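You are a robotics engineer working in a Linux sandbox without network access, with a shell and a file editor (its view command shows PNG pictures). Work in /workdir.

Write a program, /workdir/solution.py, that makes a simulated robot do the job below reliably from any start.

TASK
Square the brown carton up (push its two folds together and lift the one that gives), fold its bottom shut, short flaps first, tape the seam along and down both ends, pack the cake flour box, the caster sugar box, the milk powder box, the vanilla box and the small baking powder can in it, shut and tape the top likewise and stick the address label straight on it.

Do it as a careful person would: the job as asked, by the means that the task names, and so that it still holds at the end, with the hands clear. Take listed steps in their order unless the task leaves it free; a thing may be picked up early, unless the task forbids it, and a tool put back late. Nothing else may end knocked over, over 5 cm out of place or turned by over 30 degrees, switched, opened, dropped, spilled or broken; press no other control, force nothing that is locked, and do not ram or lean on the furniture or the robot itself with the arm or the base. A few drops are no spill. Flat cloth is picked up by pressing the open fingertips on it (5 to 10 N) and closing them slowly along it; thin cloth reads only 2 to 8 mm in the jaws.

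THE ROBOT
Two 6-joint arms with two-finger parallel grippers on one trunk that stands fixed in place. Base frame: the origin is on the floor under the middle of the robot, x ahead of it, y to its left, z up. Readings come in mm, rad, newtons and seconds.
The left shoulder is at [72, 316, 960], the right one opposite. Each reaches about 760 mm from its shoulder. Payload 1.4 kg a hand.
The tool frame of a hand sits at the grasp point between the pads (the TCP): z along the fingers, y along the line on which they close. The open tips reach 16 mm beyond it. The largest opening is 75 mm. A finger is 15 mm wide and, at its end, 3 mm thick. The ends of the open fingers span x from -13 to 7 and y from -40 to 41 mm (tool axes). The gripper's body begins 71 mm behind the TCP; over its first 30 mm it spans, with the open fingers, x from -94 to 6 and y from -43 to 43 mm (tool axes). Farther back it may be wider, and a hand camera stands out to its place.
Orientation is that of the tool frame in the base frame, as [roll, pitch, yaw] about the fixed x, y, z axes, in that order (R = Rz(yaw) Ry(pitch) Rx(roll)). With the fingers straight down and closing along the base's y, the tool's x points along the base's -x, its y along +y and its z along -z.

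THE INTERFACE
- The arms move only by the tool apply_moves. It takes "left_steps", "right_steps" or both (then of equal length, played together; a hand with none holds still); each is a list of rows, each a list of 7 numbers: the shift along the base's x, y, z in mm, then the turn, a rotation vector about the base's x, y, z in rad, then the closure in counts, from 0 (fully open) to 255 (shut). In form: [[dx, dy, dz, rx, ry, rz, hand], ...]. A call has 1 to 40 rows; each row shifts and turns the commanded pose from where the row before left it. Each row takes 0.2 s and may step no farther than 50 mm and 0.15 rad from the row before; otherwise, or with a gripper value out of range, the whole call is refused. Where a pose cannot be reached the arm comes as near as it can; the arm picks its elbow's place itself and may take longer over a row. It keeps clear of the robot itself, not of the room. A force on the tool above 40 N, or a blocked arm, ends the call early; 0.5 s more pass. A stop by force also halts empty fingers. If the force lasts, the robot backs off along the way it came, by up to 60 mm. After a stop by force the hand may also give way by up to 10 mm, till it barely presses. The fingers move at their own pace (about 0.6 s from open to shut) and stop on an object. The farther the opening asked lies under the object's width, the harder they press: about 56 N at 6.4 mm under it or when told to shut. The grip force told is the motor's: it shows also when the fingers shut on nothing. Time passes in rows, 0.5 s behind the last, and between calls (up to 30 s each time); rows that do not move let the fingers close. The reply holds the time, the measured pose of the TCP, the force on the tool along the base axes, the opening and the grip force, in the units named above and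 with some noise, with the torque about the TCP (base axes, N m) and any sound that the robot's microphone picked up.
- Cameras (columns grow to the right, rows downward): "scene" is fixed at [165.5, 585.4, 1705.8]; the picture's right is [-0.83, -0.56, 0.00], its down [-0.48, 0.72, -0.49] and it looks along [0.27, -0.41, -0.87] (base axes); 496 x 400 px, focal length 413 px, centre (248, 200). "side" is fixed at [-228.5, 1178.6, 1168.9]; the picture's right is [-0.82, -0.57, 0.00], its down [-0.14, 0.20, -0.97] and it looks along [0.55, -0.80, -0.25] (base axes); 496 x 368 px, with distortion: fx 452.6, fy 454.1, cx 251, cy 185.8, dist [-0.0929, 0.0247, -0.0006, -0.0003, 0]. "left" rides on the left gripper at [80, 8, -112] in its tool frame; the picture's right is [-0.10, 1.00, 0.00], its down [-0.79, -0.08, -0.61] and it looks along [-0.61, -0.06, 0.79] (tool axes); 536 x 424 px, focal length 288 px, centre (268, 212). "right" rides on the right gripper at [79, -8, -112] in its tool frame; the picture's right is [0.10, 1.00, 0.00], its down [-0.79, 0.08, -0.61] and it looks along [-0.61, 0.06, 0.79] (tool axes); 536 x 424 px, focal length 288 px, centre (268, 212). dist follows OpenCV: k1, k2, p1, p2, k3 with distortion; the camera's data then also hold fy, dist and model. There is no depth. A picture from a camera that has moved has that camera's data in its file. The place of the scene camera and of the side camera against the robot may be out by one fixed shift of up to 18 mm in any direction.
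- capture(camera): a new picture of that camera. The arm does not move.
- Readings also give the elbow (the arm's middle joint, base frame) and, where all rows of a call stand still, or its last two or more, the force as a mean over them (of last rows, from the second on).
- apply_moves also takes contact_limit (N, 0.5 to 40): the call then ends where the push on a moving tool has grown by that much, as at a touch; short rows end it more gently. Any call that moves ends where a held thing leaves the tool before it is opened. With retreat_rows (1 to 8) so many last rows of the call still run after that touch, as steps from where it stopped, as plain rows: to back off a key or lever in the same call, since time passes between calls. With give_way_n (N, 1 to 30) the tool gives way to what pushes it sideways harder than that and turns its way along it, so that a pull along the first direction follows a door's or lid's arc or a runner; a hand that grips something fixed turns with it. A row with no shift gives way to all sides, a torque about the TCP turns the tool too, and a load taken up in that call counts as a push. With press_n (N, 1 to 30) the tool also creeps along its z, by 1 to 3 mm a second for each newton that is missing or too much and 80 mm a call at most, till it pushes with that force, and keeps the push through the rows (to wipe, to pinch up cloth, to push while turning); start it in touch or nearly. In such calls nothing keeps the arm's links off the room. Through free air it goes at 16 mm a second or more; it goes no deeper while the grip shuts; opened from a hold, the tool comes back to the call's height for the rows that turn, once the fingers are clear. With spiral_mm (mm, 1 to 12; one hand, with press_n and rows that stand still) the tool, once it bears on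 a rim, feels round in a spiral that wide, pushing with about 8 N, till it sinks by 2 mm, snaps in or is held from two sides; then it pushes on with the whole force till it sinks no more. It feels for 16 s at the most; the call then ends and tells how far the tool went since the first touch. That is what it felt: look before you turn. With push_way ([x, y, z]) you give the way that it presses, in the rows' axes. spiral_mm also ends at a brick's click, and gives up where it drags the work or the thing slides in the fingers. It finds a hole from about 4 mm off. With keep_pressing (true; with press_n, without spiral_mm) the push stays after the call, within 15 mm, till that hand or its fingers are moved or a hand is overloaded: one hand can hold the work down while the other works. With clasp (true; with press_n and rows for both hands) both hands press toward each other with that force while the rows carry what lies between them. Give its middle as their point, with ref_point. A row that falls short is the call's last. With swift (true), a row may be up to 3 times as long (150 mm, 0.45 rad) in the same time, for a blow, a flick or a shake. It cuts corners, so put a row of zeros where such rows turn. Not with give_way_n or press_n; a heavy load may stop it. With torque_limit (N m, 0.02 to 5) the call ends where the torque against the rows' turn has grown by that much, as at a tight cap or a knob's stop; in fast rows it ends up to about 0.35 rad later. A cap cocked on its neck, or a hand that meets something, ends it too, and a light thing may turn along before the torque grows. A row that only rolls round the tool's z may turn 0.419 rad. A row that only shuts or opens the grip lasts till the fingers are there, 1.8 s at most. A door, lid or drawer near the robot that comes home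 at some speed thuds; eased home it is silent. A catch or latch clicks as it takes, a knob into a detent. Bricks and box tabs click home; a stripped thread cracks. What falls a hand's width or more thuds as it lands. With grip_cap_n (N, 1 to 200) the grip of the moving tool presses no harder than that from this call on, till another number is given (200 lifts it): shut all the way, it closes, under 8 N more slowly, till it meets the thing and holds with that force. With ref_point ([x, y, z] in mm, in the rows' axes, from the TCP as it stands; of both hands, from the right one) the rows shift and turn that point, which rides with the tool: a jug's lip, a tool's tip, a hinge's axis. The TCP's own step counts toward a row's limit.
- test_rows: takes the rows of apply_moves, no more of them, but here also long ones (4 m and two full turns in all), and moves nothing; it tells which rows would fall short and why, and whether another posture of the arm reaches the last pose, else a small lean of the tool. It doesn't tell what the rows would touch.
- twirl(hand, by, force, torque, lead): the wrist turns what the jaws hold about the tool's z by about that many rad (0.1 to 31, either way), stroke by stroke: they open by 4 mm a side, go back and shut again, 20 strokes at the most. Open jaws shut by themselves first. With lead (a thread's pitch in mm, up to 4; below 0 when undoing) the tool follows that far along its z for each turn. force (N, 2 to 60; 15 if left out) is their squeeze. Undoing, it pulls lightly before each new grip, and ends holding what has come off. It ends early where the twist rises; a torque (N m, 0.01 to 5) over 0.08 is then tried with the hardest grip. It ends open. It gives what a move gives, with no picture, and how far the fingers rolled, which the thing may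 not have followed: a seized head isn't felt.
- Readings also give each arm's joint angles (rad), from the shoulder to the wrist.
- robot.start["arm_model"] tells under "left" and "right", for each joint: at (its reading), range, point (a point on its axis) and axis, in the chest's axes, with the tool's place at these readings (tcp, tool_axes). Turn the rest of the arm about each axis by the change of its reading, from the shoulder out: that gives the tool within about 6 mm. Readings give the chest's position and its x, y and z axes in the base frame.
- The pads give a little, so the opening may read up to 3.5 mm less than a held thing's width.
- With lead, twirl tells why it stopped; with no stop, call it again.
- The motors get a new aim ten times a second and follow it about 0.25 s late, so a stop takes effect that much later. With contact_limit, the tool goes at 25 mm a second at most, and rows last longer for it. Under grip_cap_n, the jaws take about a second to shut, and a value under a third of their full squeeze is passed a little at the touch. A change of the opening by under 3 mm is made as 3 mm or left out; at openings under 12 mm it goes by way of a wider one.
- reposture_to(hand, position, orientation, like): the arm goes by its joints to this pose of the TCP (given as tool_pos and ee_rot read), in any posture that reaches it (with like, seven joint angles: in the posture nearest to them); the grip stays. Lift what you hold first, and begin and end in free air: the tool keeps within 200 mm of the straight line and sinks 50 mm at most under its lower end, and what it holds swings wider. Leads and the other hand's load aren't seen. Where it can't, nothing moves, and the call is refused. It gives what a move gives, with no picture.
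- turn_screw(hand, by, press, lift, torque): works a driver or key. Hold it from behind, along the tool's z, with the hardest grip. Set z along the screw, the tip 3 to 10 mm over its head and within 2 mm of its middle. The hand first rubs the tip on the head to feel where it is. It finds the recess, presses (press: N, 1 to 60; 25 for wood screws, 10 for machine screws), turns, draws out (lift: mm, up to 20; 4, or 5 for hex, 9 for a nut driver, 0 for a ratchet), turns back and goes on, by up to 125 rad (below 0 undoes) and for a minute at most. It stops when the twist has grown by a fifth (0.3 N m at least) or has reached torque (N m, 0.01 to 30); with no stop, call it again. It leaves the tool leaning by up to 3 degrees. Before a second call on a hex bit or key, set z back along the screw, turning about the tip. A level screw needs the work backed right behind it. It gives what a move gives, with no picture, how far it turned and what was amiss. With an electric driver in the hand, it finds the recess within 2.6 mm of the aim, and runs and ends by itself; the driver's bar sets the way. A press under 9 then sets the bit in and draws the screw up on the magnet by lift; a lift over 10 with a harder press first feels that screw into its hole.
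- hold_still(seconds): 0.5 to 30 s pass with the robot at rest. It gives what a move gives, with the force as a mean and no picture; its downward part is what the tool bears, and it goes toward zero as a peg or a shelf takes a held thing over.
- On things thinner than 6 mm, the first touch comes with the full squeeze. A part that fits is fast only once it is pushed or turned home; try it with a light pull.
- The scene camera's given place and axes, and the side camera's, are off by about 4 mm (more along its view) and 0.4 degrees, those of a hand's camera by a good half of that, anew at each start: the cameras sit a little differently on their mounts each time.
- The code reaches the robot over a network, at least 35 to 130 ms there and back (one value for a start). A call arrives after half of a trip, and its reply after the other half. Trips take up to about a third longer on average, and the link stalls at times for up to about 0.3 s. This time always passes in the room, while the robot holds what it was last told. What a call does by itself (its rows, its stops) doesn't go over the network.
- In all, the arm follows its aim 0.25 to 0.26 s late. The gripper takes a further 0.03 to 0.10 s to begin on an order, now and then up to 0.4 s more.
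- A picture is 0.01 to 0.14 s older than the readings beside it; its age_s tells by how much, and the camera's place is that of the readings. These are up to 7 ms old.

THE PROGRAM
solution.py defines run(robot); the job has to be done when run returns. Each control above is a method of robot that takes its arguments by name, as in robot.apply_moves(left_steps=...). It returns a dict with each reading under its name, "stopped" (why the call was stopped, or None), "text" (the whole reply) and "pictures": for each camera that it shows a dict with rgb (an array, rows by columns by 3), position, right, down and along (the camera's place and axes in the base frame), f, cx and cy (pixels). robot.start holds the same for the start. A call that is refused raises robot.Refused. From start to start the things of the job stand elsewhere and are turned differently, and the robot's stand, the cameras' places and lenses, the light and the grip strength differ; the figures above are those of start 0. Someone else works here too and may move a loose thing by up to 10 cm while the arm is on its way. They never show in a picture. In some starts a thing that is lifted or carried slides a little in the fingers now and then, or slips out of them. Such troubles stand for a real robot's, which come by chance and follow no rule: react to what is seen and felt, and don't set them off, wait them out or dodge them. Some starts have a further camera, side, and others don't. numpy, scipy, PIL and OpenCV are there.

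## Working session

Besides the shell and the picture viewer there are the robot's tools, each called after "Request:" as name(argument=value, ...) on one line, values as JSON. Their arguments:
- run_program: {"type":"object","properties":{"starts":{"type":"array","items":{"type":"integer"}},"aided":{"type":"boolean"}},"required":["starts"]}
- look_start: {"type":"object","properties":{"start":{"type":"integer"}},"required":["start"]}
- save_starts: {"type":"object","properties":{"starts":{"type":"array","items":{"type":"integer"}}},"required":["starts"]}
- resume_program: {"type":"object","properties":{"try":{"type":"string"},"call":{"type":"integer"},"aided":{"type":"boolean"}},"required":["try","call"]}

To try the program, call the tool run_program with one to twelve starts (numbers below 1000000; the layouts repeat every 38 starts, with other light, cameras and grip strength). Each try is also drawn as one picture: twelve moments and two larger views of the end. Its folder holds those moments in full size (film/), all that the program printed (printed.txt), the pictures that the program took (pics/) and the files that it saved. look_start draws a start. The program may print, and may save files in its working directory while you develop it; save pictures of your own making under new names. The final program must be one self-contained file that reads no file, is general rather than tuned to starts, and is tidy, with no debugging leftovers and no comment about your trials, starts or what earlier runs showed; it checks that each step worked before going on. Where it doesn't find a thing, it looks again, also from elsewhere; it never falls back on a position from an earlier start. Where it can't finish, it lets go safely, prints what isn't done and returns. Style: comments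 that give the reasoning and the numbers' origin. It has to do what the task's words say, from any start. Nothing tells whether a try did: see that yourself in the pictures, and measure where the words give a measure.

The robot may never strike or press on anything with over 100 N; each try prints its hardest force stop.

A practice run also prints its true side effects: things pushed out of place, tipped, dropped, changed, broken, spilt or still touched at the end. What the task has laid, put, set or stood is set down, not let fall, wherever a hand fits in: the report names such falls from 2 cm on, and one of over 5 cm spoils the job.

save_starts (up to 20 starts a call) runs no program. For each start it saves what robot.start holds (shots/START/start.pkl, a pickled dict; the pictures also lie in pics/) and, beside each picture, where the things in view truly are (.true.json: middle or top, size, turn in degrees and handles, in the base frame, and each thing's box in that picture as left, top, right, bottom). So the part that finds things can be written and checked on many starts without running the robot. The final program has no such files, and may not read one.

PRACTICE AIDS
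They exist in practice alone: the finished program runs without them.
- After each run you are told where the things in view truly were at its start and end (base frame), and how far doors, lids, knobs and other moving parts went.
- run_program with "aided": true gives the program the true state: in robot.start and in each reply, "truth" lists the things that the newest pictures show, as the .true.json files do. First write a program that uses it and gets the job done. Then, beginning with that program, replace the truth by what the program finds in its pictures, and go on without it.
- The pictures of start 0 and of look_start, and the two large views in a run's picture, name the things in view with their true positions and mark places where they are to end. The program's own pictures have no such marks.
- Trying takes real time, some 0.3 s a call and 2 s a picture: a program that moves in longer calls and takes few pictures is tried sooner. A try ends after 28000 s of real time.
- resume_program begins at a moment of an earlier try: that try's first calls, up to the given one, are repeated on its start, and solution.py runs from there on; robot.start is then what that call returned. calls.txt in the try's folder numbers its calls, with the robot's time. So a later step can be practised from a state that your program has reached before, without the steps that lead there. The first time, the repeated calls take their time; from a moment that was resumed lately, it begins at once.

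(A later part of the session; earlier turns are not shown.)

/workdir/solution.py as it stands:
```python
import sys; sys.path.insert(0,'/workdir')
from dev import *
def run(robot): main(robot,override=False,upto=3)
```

```bash
cd /workdir && ls && wc -l src/*.py && cat build.py && cat stub.sh
```

```text
__pycache__
build.py
ck.py
crop.py
dev.py
ds.py
e1.py
e2.py
e3.py
ed.py
lagf.py
lagfit.py
last.py
lay.py
lg.sh
lint.py
mall.sh
maps.py
maps2.py
mock.py
montage.py
mv.py
old
pics
rec.py
reloc.py
resurvey.py
runs
shots
sol.py
solution.py
src
start0
stub.sh
t1.py
t2.py
t_rank.py
t_turn.py
trk.py
truth.py
v
   216 src/a_base.py
   307 src/b_robot.py
   127 src/b_room.py
   190 src/c_calib.py
   252 src/c_sight.py
   114 src/d_carton.py
    47 src/e_things.py
   101 src/f_poses.py
   273 src/g_job.py
   268 src/h_erect.py
   189 src/i_shut.py
   267 src/j_tape.py
   201 src/k_move.py
   238 src/l_pack.py
   171 src/m_label.py
    58 src/z_run.py
  3019 total
import glob,sys
src='\n\n'.join(open(f).read().rstrip('\n')+'\n' for f in sorted(glob.glob('/workdir/src/*.py')))
open('/workdir/sol.py','w').write(src)
if len(sys.argv)>1: open('/workdir/solution.py','w').write(src)
cd /workdir; python3 build.py
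cat > solution.py <<E
import sys; sys.path.insert(0,'/workdir')
from dev import *
def run(robot): main(robot,$1)
E
python3 -c "import solution" && echo ok
```

```bash
cd /workdir && export OPENBLAS_NUM_THREADS=1 && python3 build.py && time python3 mock.py "[0]" 2>&1 | tail -20; python3 lint.py | tail -50
```

```text
0 e352 from 491,21,80 506,108,80 466,20,110 466,80,120 478,20,110 490,20,75 | low | near SLIDE@ready_for_short_flaps=61 SLIDE@lay_label=0 | 59s
unused []
unused members set()
unused in refined {'views', 'others'}
3050 lines; over 130: 39
real	0m59.222s
user	0m58.588s
sys	0m0.131s
```

```bash
cd /workdir && cat src/a_base.py src/b_robot.py
```

```text
import re
from contextlib import suppress
from copy import copy
from functools import cached_property
from itertools import product

import cv2
import numpy as np
from scipy.linalg import block_diag
from scipy.sparse.csgraph import dijkstra
from scipy.spatial.distance import cdist
from scipy.spatial.transform import Rotation

# ----------------------------------------------------------------------------------------------
# Geometry. Lengths in mm; a pose is (point, rotation matrix) in the base frame.
# ----------------------------------------------------------------------------------------------
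X, Y, Z = np.eye(3)
LEFT, RIGHT = "left", "right"
SIDE = {LEFT: 1, RIGHT: -1}
OTHER = {LEFT: RIGHT, RIGHT: LEFT}


class Trouble(Exception):
    """A step could not be brought about; the message says which."""


def require(good, otherwise):
    if not good:
        raise Trouble(otherwise)


def vec(*values):
    return np.array(values, float)


def unit(v):
    return np.asarray(v, float) / np.linalg.norm(v)


def sind(degrees):
    return np.sin(np.radians(degrees))


def cosd(degrees):
    return np.cos(np.radians(degrees))


def azimuth(v):
    return np.degrees(np.arctan2(v[1], v[0]))


def turned(rotvec):
    return cv2.Rodrigues(np.asarray(rotvec, float))[0]


def rot(axis, degrees):
    return turned(unit(axis) * np.radians(degrees))


def rotvec(R):
    return Rotation.from_matrix(R).as_rotvec()


def cross(a, b):
    return vec(a[1] * b[2] - a[2] * b[1], a[2] * b[0] - a[0] * b[2], a[0] * b[1] - a[1] * b[0])


def frame(z, x=None, y=None):
    """Axes with z as given, and x (or y) as near to the given direction as it can be."""
    z = unit(z)
    if y is None:
        y = cross(z, x)
    x = unit(cross(y, z))
    return np.column_stack([x, cross(z, x), z])


# ----------------------------------------------------------------------------------------------
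# The arms. robot.start["arm_model"], turned back to all joints at zero, gives these figures.
# ----------------------------------------------------------------------------------------------
JOINT_RANGE = np.array([[-2.583, 3.019], [-1.536, 2.059], [0.035, 3.054],
                        [-1.536, 1.536], [0.035, 3.107], [-2.059, 2.059]])
UPPER_ARM, FOREARM, FOREARM_KINK, WRIST_LINK = 264.0, np.hypot(245, 60), np.arctan2(60, 245), 74.0
WRIST_TO_TCP = vec(44, 0, 166.3)
JOINT_LEVER = vec(400, 400, 330, 230, 170, 110)    # about how far a radian of each joint moves the hand


def chain(hand, q):
    """Tool pose at joint angles q, and a point on each joint's axis with that axis."""
    s = SIDE[hand]
    out, across = vec(np.cos(q[0]), -s * np.sin(q[0]), 0), vec(s * np.sin(q[0]), np.cos(q[0]), 0)

    def leaning(angle):
        return out * np.sin(angle) + Z * np.cos(angle)

    foot = vec(60, 300 * s, 960)
    shoulder = foot + 20 * out
    elbow = shoulder + UPPER_ARM * leaning(q[1])
    knuckle = elbow + FOREARM * leaning(q[1] + q[2] - FOREARM_KINK)
    link, normal = leaning(q[1] + q[2] + q[3]), leaning(q[1] + q[2] + q[3] + np.pi / 2)
    wrist = knuckle + WRIST_LINK * link
    z = link * np.sin(q[4]) - s * across * np.cos(q[4])
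    x = normal * np.cos(q[5]) - s * cross(z, normal) * np.sin(q[5])
    R = np.column_stack([x, cross(z, x), z])
    points = np.array([foot, shoulder, elbow, knuckle, wrist, wrist])
    axes = np.array([-s * Z, across, across, across, -s * normal, -s * z])
    return wrist + R @ WRIST_TO_TCP, R, points, axes


def pose_at(hand, q):
    return chain(hand, q)[:2]


def joints_for(hand, p, R, offset=0.0):
    """Joint angles for a tool pose, and the room (rad) from their readings to the nearest limit; < 0: no reach."""
    s = SIDE[hand]
    wrist = p - R @ WRIST_TO_TCP - vec(60, 300 * s, 960)
    azimuth = np.arctan2(wrist[1], wrist[0])
    out = vec(np.cos(azimuth), np.sin(azimuth), 0)
    z = R[:, 2]
    pitch = np.arctan2(z @ out, z[2])
    if pitch < -1:
        pitch += 2 * np.pi
    normal = out * np.cos(pitch) - Z * np.sin(pitch)
    r, h = wrist @ out - 20 - WRIST_LINK * np.sin(pitch), wrist[2] - WRIST_LINK * np.cos(pitch)
    span = np.hypot(r, h)
    bend = np.arccos(np.clip((span ** 2 - UPPER_ARM ** 2 - FOREARM ** 2) / (2 * UPPER_ARM * FOREARM), -1, 1))
    q2 = np.arctan2(r, h) - np.arctan2(FOREARM * np.sin(bend), UPPER_ARM + FOREARM * np.cos(bend))
    q3 = bend + FOREARM_KINK
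    q = vec(-s * azimuth, q2, q3, pitch - q2 - q3, np.arccos(np.clip(-s * (z @ cross(Z, out)), -1, 1)),
            -s * np.arctan2(-(R[:, 1] @ normal), R[:, 0] @ normal))
    # The last 8 mm before the arm is stretched straight count as out of reach.
    stretch = (UPPER_ARM + FOREARM - 8 - span) / 100
    return q, min((q - offset - JOINT_RANGE[:, 0]).min(), (JOINT_RANGE[:, 1] - q + offset).min(), stretch)


def torques(hand, q, force, at):
    """Joint torques (N m) from a force (N) at a point given in tool axes."""
    p, R, points, axes = chain(hand, q)
    return np.einsum("ij,ij->i", np.cross((p + R @ at - points) / 1000, force), axes)


def own_weight(hand, q):
    """Joint torques (N m) from the links' weight; the masses (kg) are those usual for such an arm."""
    p, R, points, axes = chain(hand, q)
    links = [(1.24, (points[1] + points[2]) / 2), (0.85, (points[2] + points[3]) / 2),
             (0.46, 0.2 * points[3] + 0.8 * points[4]), (0.35, points[4] + 35 * R[:, 2]),
             (0.70, p + R @ vec(-40, 0, -85))]
    total = np.zeros(6)
    for k, (mass, centre) in enumerate(links):
        lever = (centre - points[:k + 2]) / 1000
        total[:k + 2] += 9.81 * mass * (lever[:, 0] * axes[:k + 2, 1] - lever[:, 1] * axes[:k + 2, 0])
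    return total


class View:
    """A hand's picture, without the rows that its gripper fills, and the pose of its camera (axes: right, down, along)."""

    def __init__(self, picture):
        self.rgb = np.array(picture["rgb"][:296])
        self.p = vec(*picture["position"])
        self.R = Rotation.from_matrix(np.array([picture["right"], picture["down"], picture["along"]]).T).as_matrix()
        self.f = picture["f"]
        # Pixel centres lie at whole numbers here, half a pixel off the camera's own count.
        self.centre = vec(picture["cx"], picture["cy"]) - 0.5
        self.free = np.ones(self.rgb.shape[:2], bool)
        self.colour_maps = {}

    def project(self, points):
        local = (np.asarray(points) - self.p) @ self.R
        return self.centre + self.f * local[..., :2] / np.maximum(local[..., 2:], 1.0)

    def rays(self, pixels):
        flat = (np.asarray(pixels, float) - self.centre) / self.f
        return np.concatenate([flat, np.ones(flat.shape[:-1] + (1,))], -1) @ self.R.T

    def shows(self, pixels):
        u, v = np.moveaxis(np.round(pixels).astype(int), -1, 0)
        rows, columns = self.free.shape
        inside = (u > 2) & (u < columns - 3) & (v > 2) & (v < rows - 3)
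        return inside & self.free[v * inside, u * inside]

    @cached_property
    def gradients(self):
        """Slopes to the right and downward, of log brightness and two colour contrasts: free of the exposure."""
        logs = np.log(cv2.GaussianBlur(self.rgb.astype(np.float32), (0, 0), 0.6) + 20)
        planes = logs @ np.float32([[1 / 3, 1, 0], [1 / 3, -1, 1], [1 / 3, 0, -1]])
        return [cv2.Scharr(planes, -1, *way, scale=1 / 32) * self.free[..., None] for way in ((1, 0), (0, 1))]

    def gradients_at(self, pixels):
        return np.concatenate([cv2.remap(g, np.float32(pixels), None, cv2.INTER_LINEAR) for g in self.gradients], -1)

    @cached_property
    def edge_maps(self):
        """For eight directions, at half size: the strongest such edge within 4 pixels, less what is usual there."""
        maps, gradients = [], np.concatenate([cv2.blur(g, (2, 2)) for g in self.gradients], -1)
        for angle in np.arange(8) * np.pi / 8:
            near = cv2.dilate(edge_strength(gradients, np.float32([-np.sin(angle), np.cos(angle)])), np.ones((6, 6)))
            near = cv2.GaussianBlur(near, (0, 0), 1.5)[::2, ::2]
            maps.append(np.pad((near - cv2.blur(near, (21, 21))) * self.free[::2, ::2], 1))
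        return np.array(maps)

    def half_size(self, pixels):
        """Rows and columns in the maps, which are of half the size and have a border of zeros."""
        last = (vec(*self.free.shape[::-1]) + 1) // 2 + 1
        return tuple(np.moveaxis(np.clip(pixels / 2 + 1.5, 0, last).astype(int), -1, 0)[::-1])

    def near_edges(self, pixels, directions):
        return self.edge_maps[(np.round(directions * 8 / np.pi).astype(int) % 8, *self.half_size(pixels))]

    def coloured(self, pixels, hue, saturation):
        """How much more of a colour there is at these pixels than all round them. Colour casts shift hues by 12 degrees."""
        if hue not in self.colour_maps:
            h, s, v = np.moveaxis(cv2.cvtColor(self.rgb.astype(np.float32) / 255, cv2.COLOR_RGB2HSV), -1, 0)
            like = (np.abs((h - hue + 180) % 360 - 180) < 18) * np.clip((s - saturation) / 0.15, 0, 1) * (v > 0.15) * self.free
            self.colour_maps[hue] = np.pad((cv2.blur(like, (5, 5)) - cv2.blur(like, (121, 121)))[::2, ::2], 1)
        return self.colour_maps[hue][self.half_size(pixels)]
# ----------------------------------------------------------------------------------------------
# Moving the soft arms to true poses.
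# ----------------------------------------------------------------------------------------------
# A joint comes to rest this far behind its command, and farther for each N m that it bears; and it
# sags by so much whichever way it came (rad, fitted to some 400 free moves).
FRICTION_LAG, LAG_BY_LOAD = np.radians([[0.39, 0.52, 0.31, 0.74, 0.65, 0.74], [0, 0.07, 0.13, 0.33, 0.6, 0.5]])
JOINT_SAG = np.radians([0, 0.13, 0.2, 0.1, 0, 0])
# Motor torque for each radian of lag (N m), from the lag under known loads.
STIFFNESS = vec(80, 80, 80, 10, 10, 10)
# Give of the gears between a motor and its link (rad for each N m), from bundle-adjusted pictures.
GEAR_GIVE = np.radians([0.04, 0.04, 0.04, 0.35, 0.8, 0.5])
OPEN, SHUT = 0, 255


def jaws(width):
    """The closure in counts for an opening in mm."""
    return int(round(255 * (1 - np.clip(width, 0, 75) / 75)))


class Arm:
    """What is known of one arm: how its true joints differ from the read ones, and its command."""

    def __init__(self, hand, reading):
        self.hand = hand
        self.offset = np.zeros(6)    # true minus read joint angles, found from pictures
        self.give = GEAR_GIVE.copy()
        self.mount = np.zeros(6)     # error of the camera's stated place (mm) and turn (rad), tool axes
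        self.bias = np.zeros(6)      # lag that friction and load don't explain, learnt at the place of work
        self.way = np.zeros(6)       # the direction in which each joint moved last
        self.load = (0.0, np.zeros(3))    # weight (N) in the hand and its centre in tool axes
        self.held = None             # its shape, as balls in tool axes
        self.push = np.zeros(3)      # force (N) that it is to exert
        self.touch = vec(-3, 0, 16)  # the point, in tool axes, with which it does so
        self.grip = jaws(reading[hand + "_grip_width"])
        self.read(reading)
        self.command = self.read_pose
        self.astray = False          # whether the robot has changed the command to one that it does not tell
        self.aim = self.pose()

    def read(self, reading):
        h = self.hand
        self.read_pose = (vec(*reading[h + "_tool_pos"]), Rotation.from_euler("xyz", reading[h + "_ee_rot"]).as_matrix())
        self.q = joints_for(h, *self.read_pose)[0]
        self.force = vec(*reading.get(h + "_mean force", reading[h + "_contact_force"]))
        self.width = reading[h + "_grip_width"]

    def load_torque(self, q):
        return torques(self.hand, q, -self.load[0] * Z, self.load[1]) - torques(self.hand, q, self.push, self.touch)

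    def true_minus_read(self, q):
        return self.offset + self.give * (own_weight(self.hand, q) + self.load_torque(q))

    def pose(self):
        """The true pose of the tool."""
        return pose_at(self.hand, self.q + self.true_minus_read(self.q))

    def point(self, in_tool):
        p, R = self.pose()
        return p + R @ in_tool

    def reading_for(self, pose):
        """The joint readings at which the tool truly has this pose."""
        q = joints_for(self.hand, *pose)[0]
        return q - self.true_minus_read(q)

    def room(self, pose):
        return joints_for(self.hand, *pose[:2], self.offset)[1]

    def balls(self, q=None):
        return arm_balls(self.hand, joints_for(self.hand, *self.aim)[0] if q is None else q, self.width, self.held)

    def command_for(self, q):
        """The pose to command for these joint readings."""
        load = self.load_torque(q)
        friction = FRICTION_LAG + LAG_BY_LOAD * np.abs(own_weight(self.hand, q) + load)
        q = q + self.bias + self.way * friction - JOINT_SAG - load / STIFFNESS
        return pose_at(self.hand, np.clip(q, *(JOINT_RANGE + [0.01, -0.01]).T))


def row(a, b):
    """The row that leads from one command (point, axes, closure) to the next."""
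    return [*map(float, b[0] - a[0]), *map(float, rotvec(b[1] @ a[1].T)), int(round(b[2]))]


def between(a, b, t):
    return a[0] + (b[0] - a[0]) * t, turned(rotvec(b[1] @ a[1].T) * t) @ a[1]


def distance(a, b):
    return max(np.linalg.norm(a[0] - b[0]), 250 * np.linalg.norm(rotvec(a[1] @ b[1].T)))


def spaced(way, count=None):
    """Evenly spaced postures along a way through joint space, some 30 mm apart unless a count is given."""
    gone = np.r_[0, np.cumsum(np.linalg.norm(np.diff(way, axis=0) * JOINT_LEVER, axis=1) + 1e-6)]
    at = np.linspace(0, gone[-1], 1 + (count or int(gone[-1] / 30) + 1))[1:]
    return np.column_stack([np.interp(at, gone, joint) for joint in np.transpose(way)])


class Robot:
    """Both arms, moved along true poses."""

    def __init__(self, link):
        self.link = link
        self.arm = {hand: Arm(hand, link.start) for hand in SIDE}
        self.reading = link.start
        self.room = Room()
        self.heard = ""

    def call(self, control, **arguments):
        try:
            self.reading = control(**arguments)
        except self.link.Refused as refusal:
            for arm in self.arm.values():
                arm.aim = arm.pose()
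            raise Trouble(f"the robot refused a move ({refusal})") from None
        for arm in self.arm.values():
            arm.read(self.reading)
        self.heard += "".join(re.findall("heard:.*", self.reading["text"]))

    def send(self, commands, **options):
        """Play up to 40 commands, each a row, for one hand or both."""
        rows = {hand + "_steps": list(map(row, [self.arm[hand].command, *steps], steps)) for hand, steps in commands.items()}
        self.call(self.link.apply_moves, **rows, **options)
        stopped, short = self.reading["stopped"], re.search(r"out of reach.*?row (\d+)", self.reading["text"])
        for hand, steps in commands.items():
            arm = self.arm[hand]
            if short:
                # The command then ends somewhere within the row that fell short.
                last = int(short[1])
                arm.command, arm.aim, arm.astray = between(*[arm.command, *steps][last - 1:last + 1], 0.5), arm.pose(), True
            else:
                arm.command = steps[-1][:2]
            arm.grip = steps[-1][2]
        for arm in self.arm.values() if stopped else ():
            # The robot has then set both commands to the poses that it measured.
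            arm.command, arm.aim, arm.push, arm.astray = arm.read_pose, arm.pose(), 0 * Z, True
        require(not stopped and not short, stopped or "a move fell short")

    def restate(self, arm):
        """Rows only add to the command; to know it again, give it outright, for the place where the hand is."""
        p, R = arm.command_for(arm.reading_for(arm.aim))
        self.call(self.link.reposture_to, hand=arm.hand, position=p.tolist(),
                  orientation=Rotation.from_matrix(R).as_euler("xyz").tolist(), like=list(self.reading[arm.hand + "_joint angles"]))
        arm.command, arm.astray = (p, R), False

    def follow(self, paths, speed=150.0, wait=0, **options):
        """Lead the hands through their lists of waypoints (of equal length) in straight lines.

        A waypoint is a pose, to which the force that the hand is to exert and then its closure may
        be added. speed is in mm/s, a radian of turn counting as 250 mm. wait rows stand still at the end.
        """
        points = {hand: [] for hand in paths}
        last = {hand: (*self.arm[hand].aim, self.arm[hand].push, self.arm[hand].grip) for hand in paths}
        for step in zip(*paths.values()):
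            far = max(distance(point, last[hand]) for hand, point in zip(paths, step))
            count = max(1, int(np.ceil(far / min(0.2 * speed, 32.0) - 0.1)))
            for hand, point in zip(paths, step):
                a, b = last[hand], (*point, *last[hand][len(point):])
                points[hand] += [(*between(a, b, t), a[2] + (b[2] - a[2]) * t, a[3] + (b[3] - a[3]) * t)
                                 for t in np.arange(1, count + 1) / count]
                last[hand] = b
        for hand in paths:
            for point in points[hand]:
                if self.arm[hand].room(point[:2]) < -0.03:
                    raise Trouble(f"the {hand} arm cannot reach {np.round(point[0])}")
        commands = {}
        for hand in paths:
            arm = self.arm[hand]
            turning_point = arm.reading_for(arm.aim)
            commands[hand] = []
            for p, R, push, grip in points[hand] + points[hand][-1:] * wait:
                arm.aim, arm.push = (p, R), push
                q = arm.reading_for(arm.aim)
                # The allowance for friction swings over as a joint turns back, within 0.4 degrees.
                arm.way = np.clip(arm.way + (q - turning_point) / 0.0035, -1, 1)
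                turning_point = q
                commands[hand].append((*arm.command_for(q), grip))
        self.play(commands, **options)

    def play(self, commands, **options):
        """Send commanded poses (and closures), splitting steps over the limits of 50 mm and 0.15 rad."""
        steps = {hand: [self.arm[hand].command] for hand in commands}
        for ends in zip(*commands.values()):
            starts = [steps[hand][-1] for hand in commands]
            parts = int(max(max(np.linalg.norm(b[0] - a[0]) / 49, np.linalg.norm(rotvec(b[1] @ a[1].T)) / 0.148)
                            for a, b in zip(starts, ends))) + 1
            for hand, a, b in zip(commands, starts, ends):
                steps[hand] += [(*between(a, b, (k + 1) / parts), (*b, self.arm[hand].grip)[2]) for k in range(parts)]
        for first in range(1, max(map(len, steps.values())), 40):
            self.send({hand: steps[hand][first:first + 40] for hand in steps}, **options)

    def lead(self, hand, *waypoints, **options):
        self.follow({hand: waypoints}, **options)

    def lead_both(self, *stages, **options):
        """Each stage holds a waypoint for either hand."""
        self.follow({hand: [stage[hand] for stage in stages] for hand in SIDE}, **options)

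    def shift(self, hand, by, **options):
        self.lead(hand, shifted(self.arm[hand].aim, by), **options)

    def swing(self, goals, **options):
        """Turn all joints evenly to the goals, which keeps them within their ranges."""
        ways = {hand: np.linspace(*(joints_for(hand, *end)[0] for end in (self.arm[hand].aim, goal)), 7)[1:]
                for hand, goal in goals.items()}
        self.follow({hand: [pose_at(hand, q) for q in way] for hand, way in ways.items()}, **options)

    def travel(self, goals, speed=220.0, **options):
        """Take hands to their goals by free ways: together if they stay apart, else one after the other."""
        goals = {hand: goal for hand, goal in goals.items() if distance(goal, self.arm[hand].aim) > 0.5}
        for hand in goals:
            self.arm[hand].bias = np.zeros(6)
        if len(goals) == 2:
            ways = {hand: self.room.route(self.arm[hand], goal, None) for hand, goal in goals.items()}
            count = max(len(spaced(way)) for way in ways.values())
            ways = {hand: spaced(way, count) for hand, way in ways.items()}
            apart = [apartness(self.arm[LEFT].balls(a), self.arm[RIGHT].balls(b)) for a, b in zip(ways[LEFT], ways[RIGHT])]
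            if min(apart) >= min(35, apart[0] - 2, apart[-1] - 2):
                return self.follow({hand: [pose_at(hand, q) for q in way] for hand, way in ways.items()}, speed, **options)
        # The hand whose goal lies farther from the other hand goes first.
        for hand in sorted(goals, key=lambda h: -apartness(self.arm[h].balls(joints_for(h, *goals[h][:2])[0]), self.arm[OTHER[h]].balls())):
            way = spaced(self.room.route(self.arm[hand], goals[hand], self.arm[OTHER[hand]].balls()))
            self.follow({hand: [pose_at(hand, q) for q in way]}, speed, **options)

    def settle(self, *hands, within=1.5, tries=3):
        """In free air: nudge the joints that friction has left off their aim."""
        for _ in range(tries):
            commands = {}
            for hand in hands:
                arm = self.arm[hand]
                p, R = arm.pose()
                if max(np.linalg.norm(p - arm.aim[0]), 120 * np.linalg.norm(rotvec(R @ arm.aim[1].T))) < within:
                    continue
                q = arm.reading_for(arm.aim)
                error = q - arm.q
                off = np.abs(error) > np.radians([0.1, 0.12, 0.12, 0.25, 0.25, 0.4])
                onward = off & (error * arm.way > 0)
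                arm.bias = np.clip(arm.bias + np.where(onward, 0.9 * error, 0.4 * error * off), -0.04, 0.04)
                arm.way = np.where(off & ~onward, 0.8 * np.sign(error), arm.way)
                commands[hand] = [arm.command_for(q)] * 2
            if not commands:
                return
            self.play(commands)

    def catch_up(self, hands, axes, within=3.0):
        """Under load the hands trail their aims: aim beyond by what is still missing along these axes."""
        arms = [self.arm[hand] for hand in hands]
        goals = [arm.aim[0] + arm.aim[1] @ arm.touch for arm in arms]
        for _ in range(2):
            missing = np.array([(goal - arm.point(arm.touch)) * axes for goal, arm in zip(goals, arms)])
            if np.linalg.norm(missing, axis=1).max() > within:
                self.follow({arm.hand: [shifted(arm.aim, by)] for arm, by in zip(arms, np.clip(0.8 * missing, -12, 12))}, speed=30, wait=2)

    def relax(self):
        """Both hands at once stop pushing and stay where they are; one alone would let the other lunge."""
        self.lead_both({hand: (*arm.pose(), 0 * Z) for hand, arm in self.arm.items()}, speed=40, wait=1)

    def grip(self, closures, wait=2, **options):
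        for hand, closure in closures.items():
            self.arm[hand].grip = closure
        self.play({hand: [self.arm[hand].command] * wait for hand in closures}, **options)

    def pause(self, seconds):
        self.link.hold_still(seconds=seconds)

    def look(self, hand):
        """A picture from a hand's camera, placed by the arm's true pose."""
        arm = self.arm[hand]
        view = View(self.link.capture(camera=hand)["pictures"][hand])
        p, R = arm.read_pose
        view.hand, view.q, view.torque = hand, arm.q, own_weight(hand, arm.q) + arm.load_torque(arm.q)
        view.on_tool = R.T @ (view.p - p), R.T @ view.R
        place(view, arm)
        other = self.arm[OTHER[hand]]
        view.free = clear_of_fingers(view.rgb.shape[:2], arm.width) & clear_of(view, other.balls() + [0, 0, 0, 14])
        if arm.held is not None:
            view.free &= clear_of(view, carried(arm.held, *arm.pose()))
        return view


def place(view, arm, play=0.0):
    """Set a hand picture's pose from its joint readings; play is an extra turn of each joint."""
    p, R = pose_at(view.hand, view.q + arm.offset + arm.give * view.torque + play)
    view.p = p + R @ (view.on_tool[0] + arm.mount[:3])
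    view.R = R @ turned(arm.mount[3:]) @ view.on_tool[1]
    # How far the camera may yet be shifted and turned: by the joints' play, and by 1 mm and 0.1 degrees more.
    by_play = camera_slopes(view)[0] * PLAY_SPREAD
    view.doubt = by_play @ by_play.T + np.diag(np.repeat([1, np.radians(0.1)], 3) ** 2)


def clear_of_fingers(shape, width):
    """Where a hand's picture is not hidden by its own gripper (outlines read off such pictures)."""
    hidden = np.zeros(shape, np.uint8)
    inward = 2.0 * (75 - width) / 2
    for side in (-1, 1):
        outline = [(76 - inward, 156), (58 - inward, 172), (58 - 1.3 * inward, 300), (250 - 2.2 * inward, 300)]
        cv2.fillConvexPoly(hidden, np.int32([(268 + side * u, v) for u, v in outline]), 1)
    return hidden == 0


def clear_of(view, balls):
    hidden = np.zeros(view.free.shape, np.uint8)
    for pixel, depth, radius in zip(view.project(balls[:, :3]), (balls[:, :3] - view.p) @ view.R[:, 2], balls[:, 3]):
        if depth > radius + 20:
            cv2.circle(hidden, np.int32(pixel).tolist(), int(1.15 * view.f * radius / depth), 1, -1)
    return hidden == 0
```

```bash
cd /workdir && cat src/g_job.py src/z_run.py
```

```text
# ----------------------------------------------------------------------------------------------
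# The job's footing: what is known of the things, where to look from, and where the work is easiest.
# ----------------------------------------------------------------------------------------------
CARTON, TAPE_GUN, ADDRESS, LABEL_FEEDER = "carton", "tape gun", "address label", "label feeder"
PARKED = {hand: (vec(330, 470 * s, 990), pointing(20, 10 * s)) for hand, s in SIDE.items()}
EASY = 10.0      # a margin (see Job.ease) that leaves nothing to wish for
ENOUGH = 3.0     # and one that will do
HEADINGS = range(95, 131, 5)    # of the seam: the right hand's gun needs its right end turned from the robot
# Changes to a viewpoint that is out of reach: swing round the target, height (degrees), distance, roll.
VIEW_CHANGES = sorted(product((0, 15, -15, 35, -35), (0, 10, -10, 20), (0, -50, 60, -110), (0, 30, -30)),
                      key=lambda c: abs(c[0]) + abs(c[1]) + abs(c[2]) / 5 + abs(c[3]) / 3)


class Work:
    """Key poses of a piece of work, as stages {hand: pose}, for each of its choices; earlier ones are preferred.

    A stage may name the carton as it then stands, for the hands' bodies to clear. touches names what the fingers may touch.
    slack is added to the joints' margin where that is not the point.
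    """

    def __init__(self, stages, *choices, touches=(), width=8.0, enough=EASY, slack=0.0):
        self.stages, self.choices = stages, list(product(*choices))
        self.touches, self.width, self.enough, self.slack = touches, width, enough, slack


class Job(Robot):
    def __init__(self, link):
        super().__init__(link)
        self.things = {}
        self.table_edge = None
        self.gun_home = None     # where the tape gun lay when it was first touched
        self.gun_rest = None     # and where it lies between the strips
        self.packed = []
        self.doubted = None      # the thing that the last close look did not bear out
        self.hold = None         # the pose of what the right hand holds, in its tool axes

    carton = property(lambda self: self.things[CARTON])

    def note(self, name, thing):
        self.things[name], self.room.things[name] = thing, thing.boxes()

    def forget(self, name):
        del self.room.things[name]
        return self.things.pop(name)

    def under_hand(self, hand, thing, hold):
        """Where a thing that has just left the hand is to be looked for."""
        p, R = self.arm[hand].pose()
        return thing.at(vec(*(p + R @ hold[0])[:2], thing.p[2]), rot(Z, azimuth(R @ hold[1][:, 0])))

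    @staticmethod
    def bearing(hand, target):
        """From this side a hand looks at a target most easily."""
        return azimuth(vec(60, 300 * SIDE[hand], 0) - target) + 14

    def viewpoint(self, hand, target, swing, far, height, others):
        """A free pose that has the target 20 degrees off the fingers, in the middle of the picture's clear part."""
        for more_swing, higher, farther, roll in VIEW_CHANGES:
            way = rot(Z, self.bearing(hand, target) + swing + more_swing) @ vec(cosd(height + higher), 0, sind(height + higher))
            pose = with_point(target + (far + farther) * way, frame(-way, x=-Z) @ rot(Z, roll) @ rot(Y, 20), vec(80, 8 * SIDE[hand], -112))
            if self.arm[hand].room(pose) > 0.08 and self.room.clearance(arm_balls(hand, joints_for(hand, *pose)[0], 0), others) > 35:
                return pose
        raise Trouble(f"the {hand} camera finds no place to look from")

    def pictures(self, target, hands, swing=0.0, far=400.0, height=45.0):
        goals = {hand: PARKED[hand] for hand in SIDE if self.arm[hand].held is None}
        others = None
        for hand in hands:
            goals[hand] = self.viewpoint(hand, target, swing, far, height, others)
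            others = self.arm[hand].balls(joints_for(hand, *goals[hand])[0])
        self.travel(goals)
        # Shut jaws hide the least; they are shut only here, where nothing can get between them.
        self.grip({hand: SHUT for hand in hands}, wait=4 if any(self.arm[hand].width > 3 for hand in hands) else 1)
        return [self.look(hand) for hand in hands]

    def locate(self, name, *guesses, hands=SIDE, sides=1):
        """Find a thing where it is expected; failing that, in any of the guessed states round there, from more sides."""
        guesses = guesses or (self.things[name],)
        self.note(name, guesses[0])
        hands, others, views = [hand for hand in hands if self.arm[hand].held is None], bulk_of(self.things, name), []
        for side, (swing, far) in enumerate(((0, 400), (-35, 480), (35, 480)), 1):
            views += self.pictures(guesses[0].p + 20 * Z, hands, swing, far)
            if side < sides:
                continue
            fits = [found(guesses[0], views, others, grid(36, 36, 6), range(-12, 13, 3))]
            # A thing that has been moved farther may still seem to fit nearby, by some of its edges.
            if fits[0][1] < SURE or side > 1 or self.doubted is not None:
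                fits += [found(guess, views, others, grid(130, 130, 8), range(-48, 49, 4)) for guess in guesses]
            thing, sure = max(fits, key=lambda fit: fit[1])
            if sure >= (SURE if side == 1 else thing.faintest):
                self.note(name, thing)
                return thing
        raise Trouble(f"the {name} is not to be seen")

    def locate_with(self, neighbours, name, *guesses, hands):
        """A thing that is found elsewhere may have been moved with all that stands by it."""
        before = self.things[name]
        if np.linalg.norm(self.locate(name, *guesses, hands=hands).p - before.p) > 15:
            for other in neighbours:
                with suppress(Trouble):
                    self.locate(other, hands=hands)
        return self.things[name]

    def confirm(self, name, *hands):
        """A last look from close by: someone may have moved the thing while the hands were on their way.

        Such a look shows little, so it is not repeated if one from afar has since found the thing at the same place.
        """
        thing, doubted, self.doubted = self.things[name], self.doubted, None
        if doubted is None or distance(doubted.pose, thing.pose) > 12:
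            if not stays(thing, [self.look(hand) for hand in hands], bulk_of(self.things, name)):
                self.doubted = thing
                raise Trouble(f"the {name} is not where it was")

    def approach(self, goals, name=CARTON, still=()):
        """Go to the poses from which a step begins; an idle hand keeps out of the way."""
        self.travel({**PARKED, **goals})
        hands = [hand for hand in goals if hand not in still]
        self.settle(*hands, tries=2)
        self.confirm(name, *hands)

    def bring(self, hand, goal):
        """Take what a hand holds to goal(carton). If the carton has been moved meanwhile, the other hand looks for it."""
        try:
            self.approach({hand: goal(self.carton)})
        except Trouble:
            if self.doubted is not self.carton:
                raise
            self.travel({hand: PARKED[hand]})
            self.approach({hand: goal(self.locate(CARTON))})

    def ease(self, stages, touches=(), width=8.0, floor=-np.inf, slack=0.0):
        """The least margin at these stages: in mm to the things, and in hundredths of a radian to the joints' ends."""
        postures = [{hand: joints_for(hand, *stage[hand][:2], self.arm[hand].offset) for hand in SIDE if hand in stage} for stage in stages]
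        least = slack + min(100 * room for posture in postures for _, room in posture.values())
        boxes = self.room.boxes((CARTON, *touches))
        for stage, posture in zip(stages, postures):
            if least <= floor:
                break
            arms = [arm_balls(hand, q, width) for hand, (q, _) in posture.items()]
            balls = np.vstack(arms)
            least = min(least, gaps(balls, boxes).min())
            if len(arms) == 2:
                least = min(least, apartness(*arms) - 20)    # the robot itself keeps its arms some 20 mm apart
            if CARTON in stage:
                # The balls enclose the bodies generously, and a flap gives way.
                least = min(least, gaps(balls[balls[:, 3] > 0], stage[CARTON].boxes()).min() + 8)
        return least

    def best_choice(self, work, thing, floor=-np.inf):
        best = floor, work.choices[0]
        for choice in work.choices:
            ease = self.ease(work.stages(thing, *choice), work.touches, work.width, best[0], work.slack)
            best = max(best, (ease, choice), key=lambda pair: pair[0])
            if ease >= work.enough:
                break
        return best

    def choose(self, work, thing=None):
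        ease, choice = self.best_choice(work, thing or self.carton)
        if ease < -ENOUGH:
            raise Trouble("the hands have no room for the next step")
        return choice

    def suits(self, works, carton):
        return all(self.best_choice(work, carton, 0)[0] >= ENOUGH for work in works)

    def best_place(self, works, places):
        """Of (carton, cost) pairs, the carton that leaves these works the widest margins; None if none will do."""
        best, chosen = np.exp(ENOUGH / 4), None
        for carton, cost in sorted(places, key=lambda place: place[1]):
            for work in works:
                if cost < best:
                    cost += np.exp(-min(self.best_choice(work, carton, -4 * np.log(best - cost))[0], 2 * EASY) / 4)
            if cost < best - 1e-6:
                best, chosen = cost, carton
        return chosen

    def standing_place(self, works, later, carton, headings=HEADINGS):
        """The best place for these works, and if it can be for the later ones too.

        The erect carton is to stand all on the table, with room to turn: its corners lie 138 mm out.
        """
        places = []
        for x, y in product(range(370, 491, 12), range(-100, 181, 20)):
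            gap = self.room.clearance(np.array([[x, y, TABLE + 4, 138]]), but=(CARTON, "table"))
            for heading in headings:
                inside = x - LONG / 2 * abs(cosd(heading)) - WIDE / 2 * sind(heading) - self.table_edge
                way = np.linalg.norm(carton.p[:2] - (x, y)) + 2 * abs(heading - azimuth(carton.along))
                places.append((carton.put(x, y, heading), np.exp(-gap / 8) + np.exp(-(inside + 15) / 8) + way / 3000))
        place = self.best_place([*later, *works], places) or self.best_place(works, places)
        require(place, "there is no place on the table where the arms can do the next step")
        return place

    def back_off(self, arm):
        """Let go of any flap, and leave by whichever way is the freest."""
        if self.room.clearance(arm.balls()) < 25:
            if arm.held is None:
                self.grip({arm.hand: jaws(arm.width + 20 * (arm.grip == SHUT and arm.width > 1))})
            back = -arm.aim[1][:, 2]
            ways = [shifted(arm.aim, far * unit(way)) for far in (70, 40, 15) for way in (back, back + Z, Z)]
            self.lead(arm.hand, max(ways, key=lambda pose: min(self.room.clearance(arm.balls(joints_for(arm.hand, *pose)[0])),
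                                                               1000 * arm.room(pose))), speed=60, wait=1)
        if arm.astray:
            self.restate(arm)

    def withdraw(self):
        """Get both hands free. A move that is cut short on the way is no reason to leave out the others."""
        for move in (self.relax, *(lambda arm=arm: self.back_off(arm) for arm in self.arm.values())):
            for _ in range(2):
                with suppress(Trouble):
                    move()
                    break

    def attempt(self, what, step, look_again=None, done=lambda: False, tries=4):
        """Do a step, which raises Trouble unless it sees its result; after trouble, back off, look and try again.

        Unless told otherwise, it is the carton that is looked for.
        """
        for count in range(tries + 1):
            try:
                if count:
                    self.withdraw()
                    (look_again or (lambda: self.locate(CARTON, sides=2)))()
                    if done():
                        return None
                if count < tries:
                    return step()
            except Trouble as trouble:
                print(f"While trying to {what}: {trouble}.")
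        raise Trouble(f"could not {what}")


def look_round(job):
    """Calibrate the arms, and find all things on the table."""
    calibration = survey(job)
    seen_by = {hand: [view for view in calibration.views if view.hand == hand] for hand in SIDE}
    middle = [view for view in calibration.views if abs(view.p[1]) < 260]

    heights = {}

    def search(name, thing, views, shifts, turns, least=SURE):
        views, others, heights[name] = list(views), bulk_of(job.things, name), thing.p[2]
        for swing in (0, -40, 40, None):
            guess, sure = found(thing, views, others, shifts, turns)
            if sure >= least:
                return job.note(name, guess)
            require(swing is not None, f"the {name} is not to be seen")
            views += job.pictures(guess.p if swing else thing.p, [LEFT if thing.p[1] > 0 else RIGHT], swing, 480)

    search("leaflet", LEAFLET, middle, grid(160, 180, 8), range(-27, 28, 3))
    search(CARTON, flat_carton(), middle, grid(160, 200, 8), range(-36, 37, 3))
    search("board", BOARD, seen_by[RIGHT], grid(130, 130, 8), range(-24, 25, 3), 0.38)
    for name in (FLOUR, SUGAR, MILK, VANILLA):
        search(name, GOODS[name], seen_by[LEFT], grid(260, 260, 8), range(0, 180, 10))
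    calibration.refine(job.things, heights)
    for arm in job.arm.values():
        arm.aim = arm.pose()
    for name, thing in job.things.items():
        job.note(name, thing)
    search(CAN, GOODS[CAN], seen_by[LEFT], grid(260, 260, 4), [0])
    search("tray", TRAY, seen_by[LEFT], grid(170, 170, 8), range(0, 180, 4))
    board = job.things["board"]
    for name, thing in ((TAPE_GUN, GUN), (ADDRESS, LABEL), (LABEL_FEEDER, FEEDER)):
        search(name, thing.at(vec(*board.p[:2], thing.p[2]), board.R), seen_by[RIGHT], grid(130, 130, 6), range(-12, 13, 3))

    # The table reaches at least as far as the things on it do, but for a corner that may overhang.
    nearest = min(box.corners()[:, 0].min() for name in (CARTON, "board", "tray") for box in job.things[name].boxes()) + 20
    views = job.pictures(vec(nearest - 50, 0, TABLE), [LEFT], -70, 460) + job.pictures(vec(nearest - 50, 0, TABLE), [RIGHT], 42, 460)
    # What shows nearer than 170 mm is the robot's own beam.
    places = np.outer(np.linspace(max(nearest - 150, 170), max(nearest + 10, 170), 41) - TABLE_EDGE.p[0], X)
    edge, sure = found(TABLE_EDGE, views, bulk_of(job.things, None), places, (-2, 0, 2))
    job.table_edge = edge.p[0] if sure >= SURE else nearest
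# ----------------------------------------------------------------------------------------------
# The job from beginning to end.
# ----------------------------------------------------------------------------------------------
def get_gun_ready(job):
    move_gun(job, "turn the tape gun", lambda: gun_resting_place(job))


def erect_carton(job):
    job.attempt("square the carton up", lambda: square_up(job), lambda: find_lying(job, job.carton.skew),
                lambda: is_square(job.carton), tries=7)


def stand_carton(job):
    lay = job.carton
    job.attempt("stand the carton up", lambda: carry(job, [], shutting(job)), lambda: job.locate(CARTON, job.carton, lay), lambda: job.carton.stands)


def shut_bottom(job):
    fold_shut(job, 166)


def tape_bottom(job):
    tape_seam(job, [CLASP])


def set_upright(job):
    job.attempt("turn the carton over", lambda: turn_over(job), lambda: find_rolled(job), lambda: UP not in job.carton.taped)


def shut_top(job):
    fold_shut(job, 140)


def tape_top(job):
    tape_seam(job, [])


def put_gun_back(job):
    move_gun(job, "put the tape gun back", lambda: job.gun_home)


STEPS = [("finding the things", look_round), ("readying the tape gun", get_gun_ready), ("squaring the carton up", erect_carton),
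         ("standing it up", stand_carton), ("folding the bottom shut", shut_bottom), ("taping the bottom", tape_bottom),
         ("turning the carton over", set_upright), ("packing", pack_goods), ("folding the top shut", shut_top),
         ("taping the top", tape_top), ("sticking the label on", stick_label), ("putting the tape gun back", put_gun_back)]


def run(robot):
    job = Job(robot)
    for k, (_, step) in enumerate(STEPS):
        try:
            step(job)
        except Trouble as trouble:
            print(f"Stopped: {trouble}. Not done: {', '.join(name for name, _ in STEPS[k:])}.")
            break
    job.withdraw()
    with suppress(Trouble):
        job.travel(PARKED)
```

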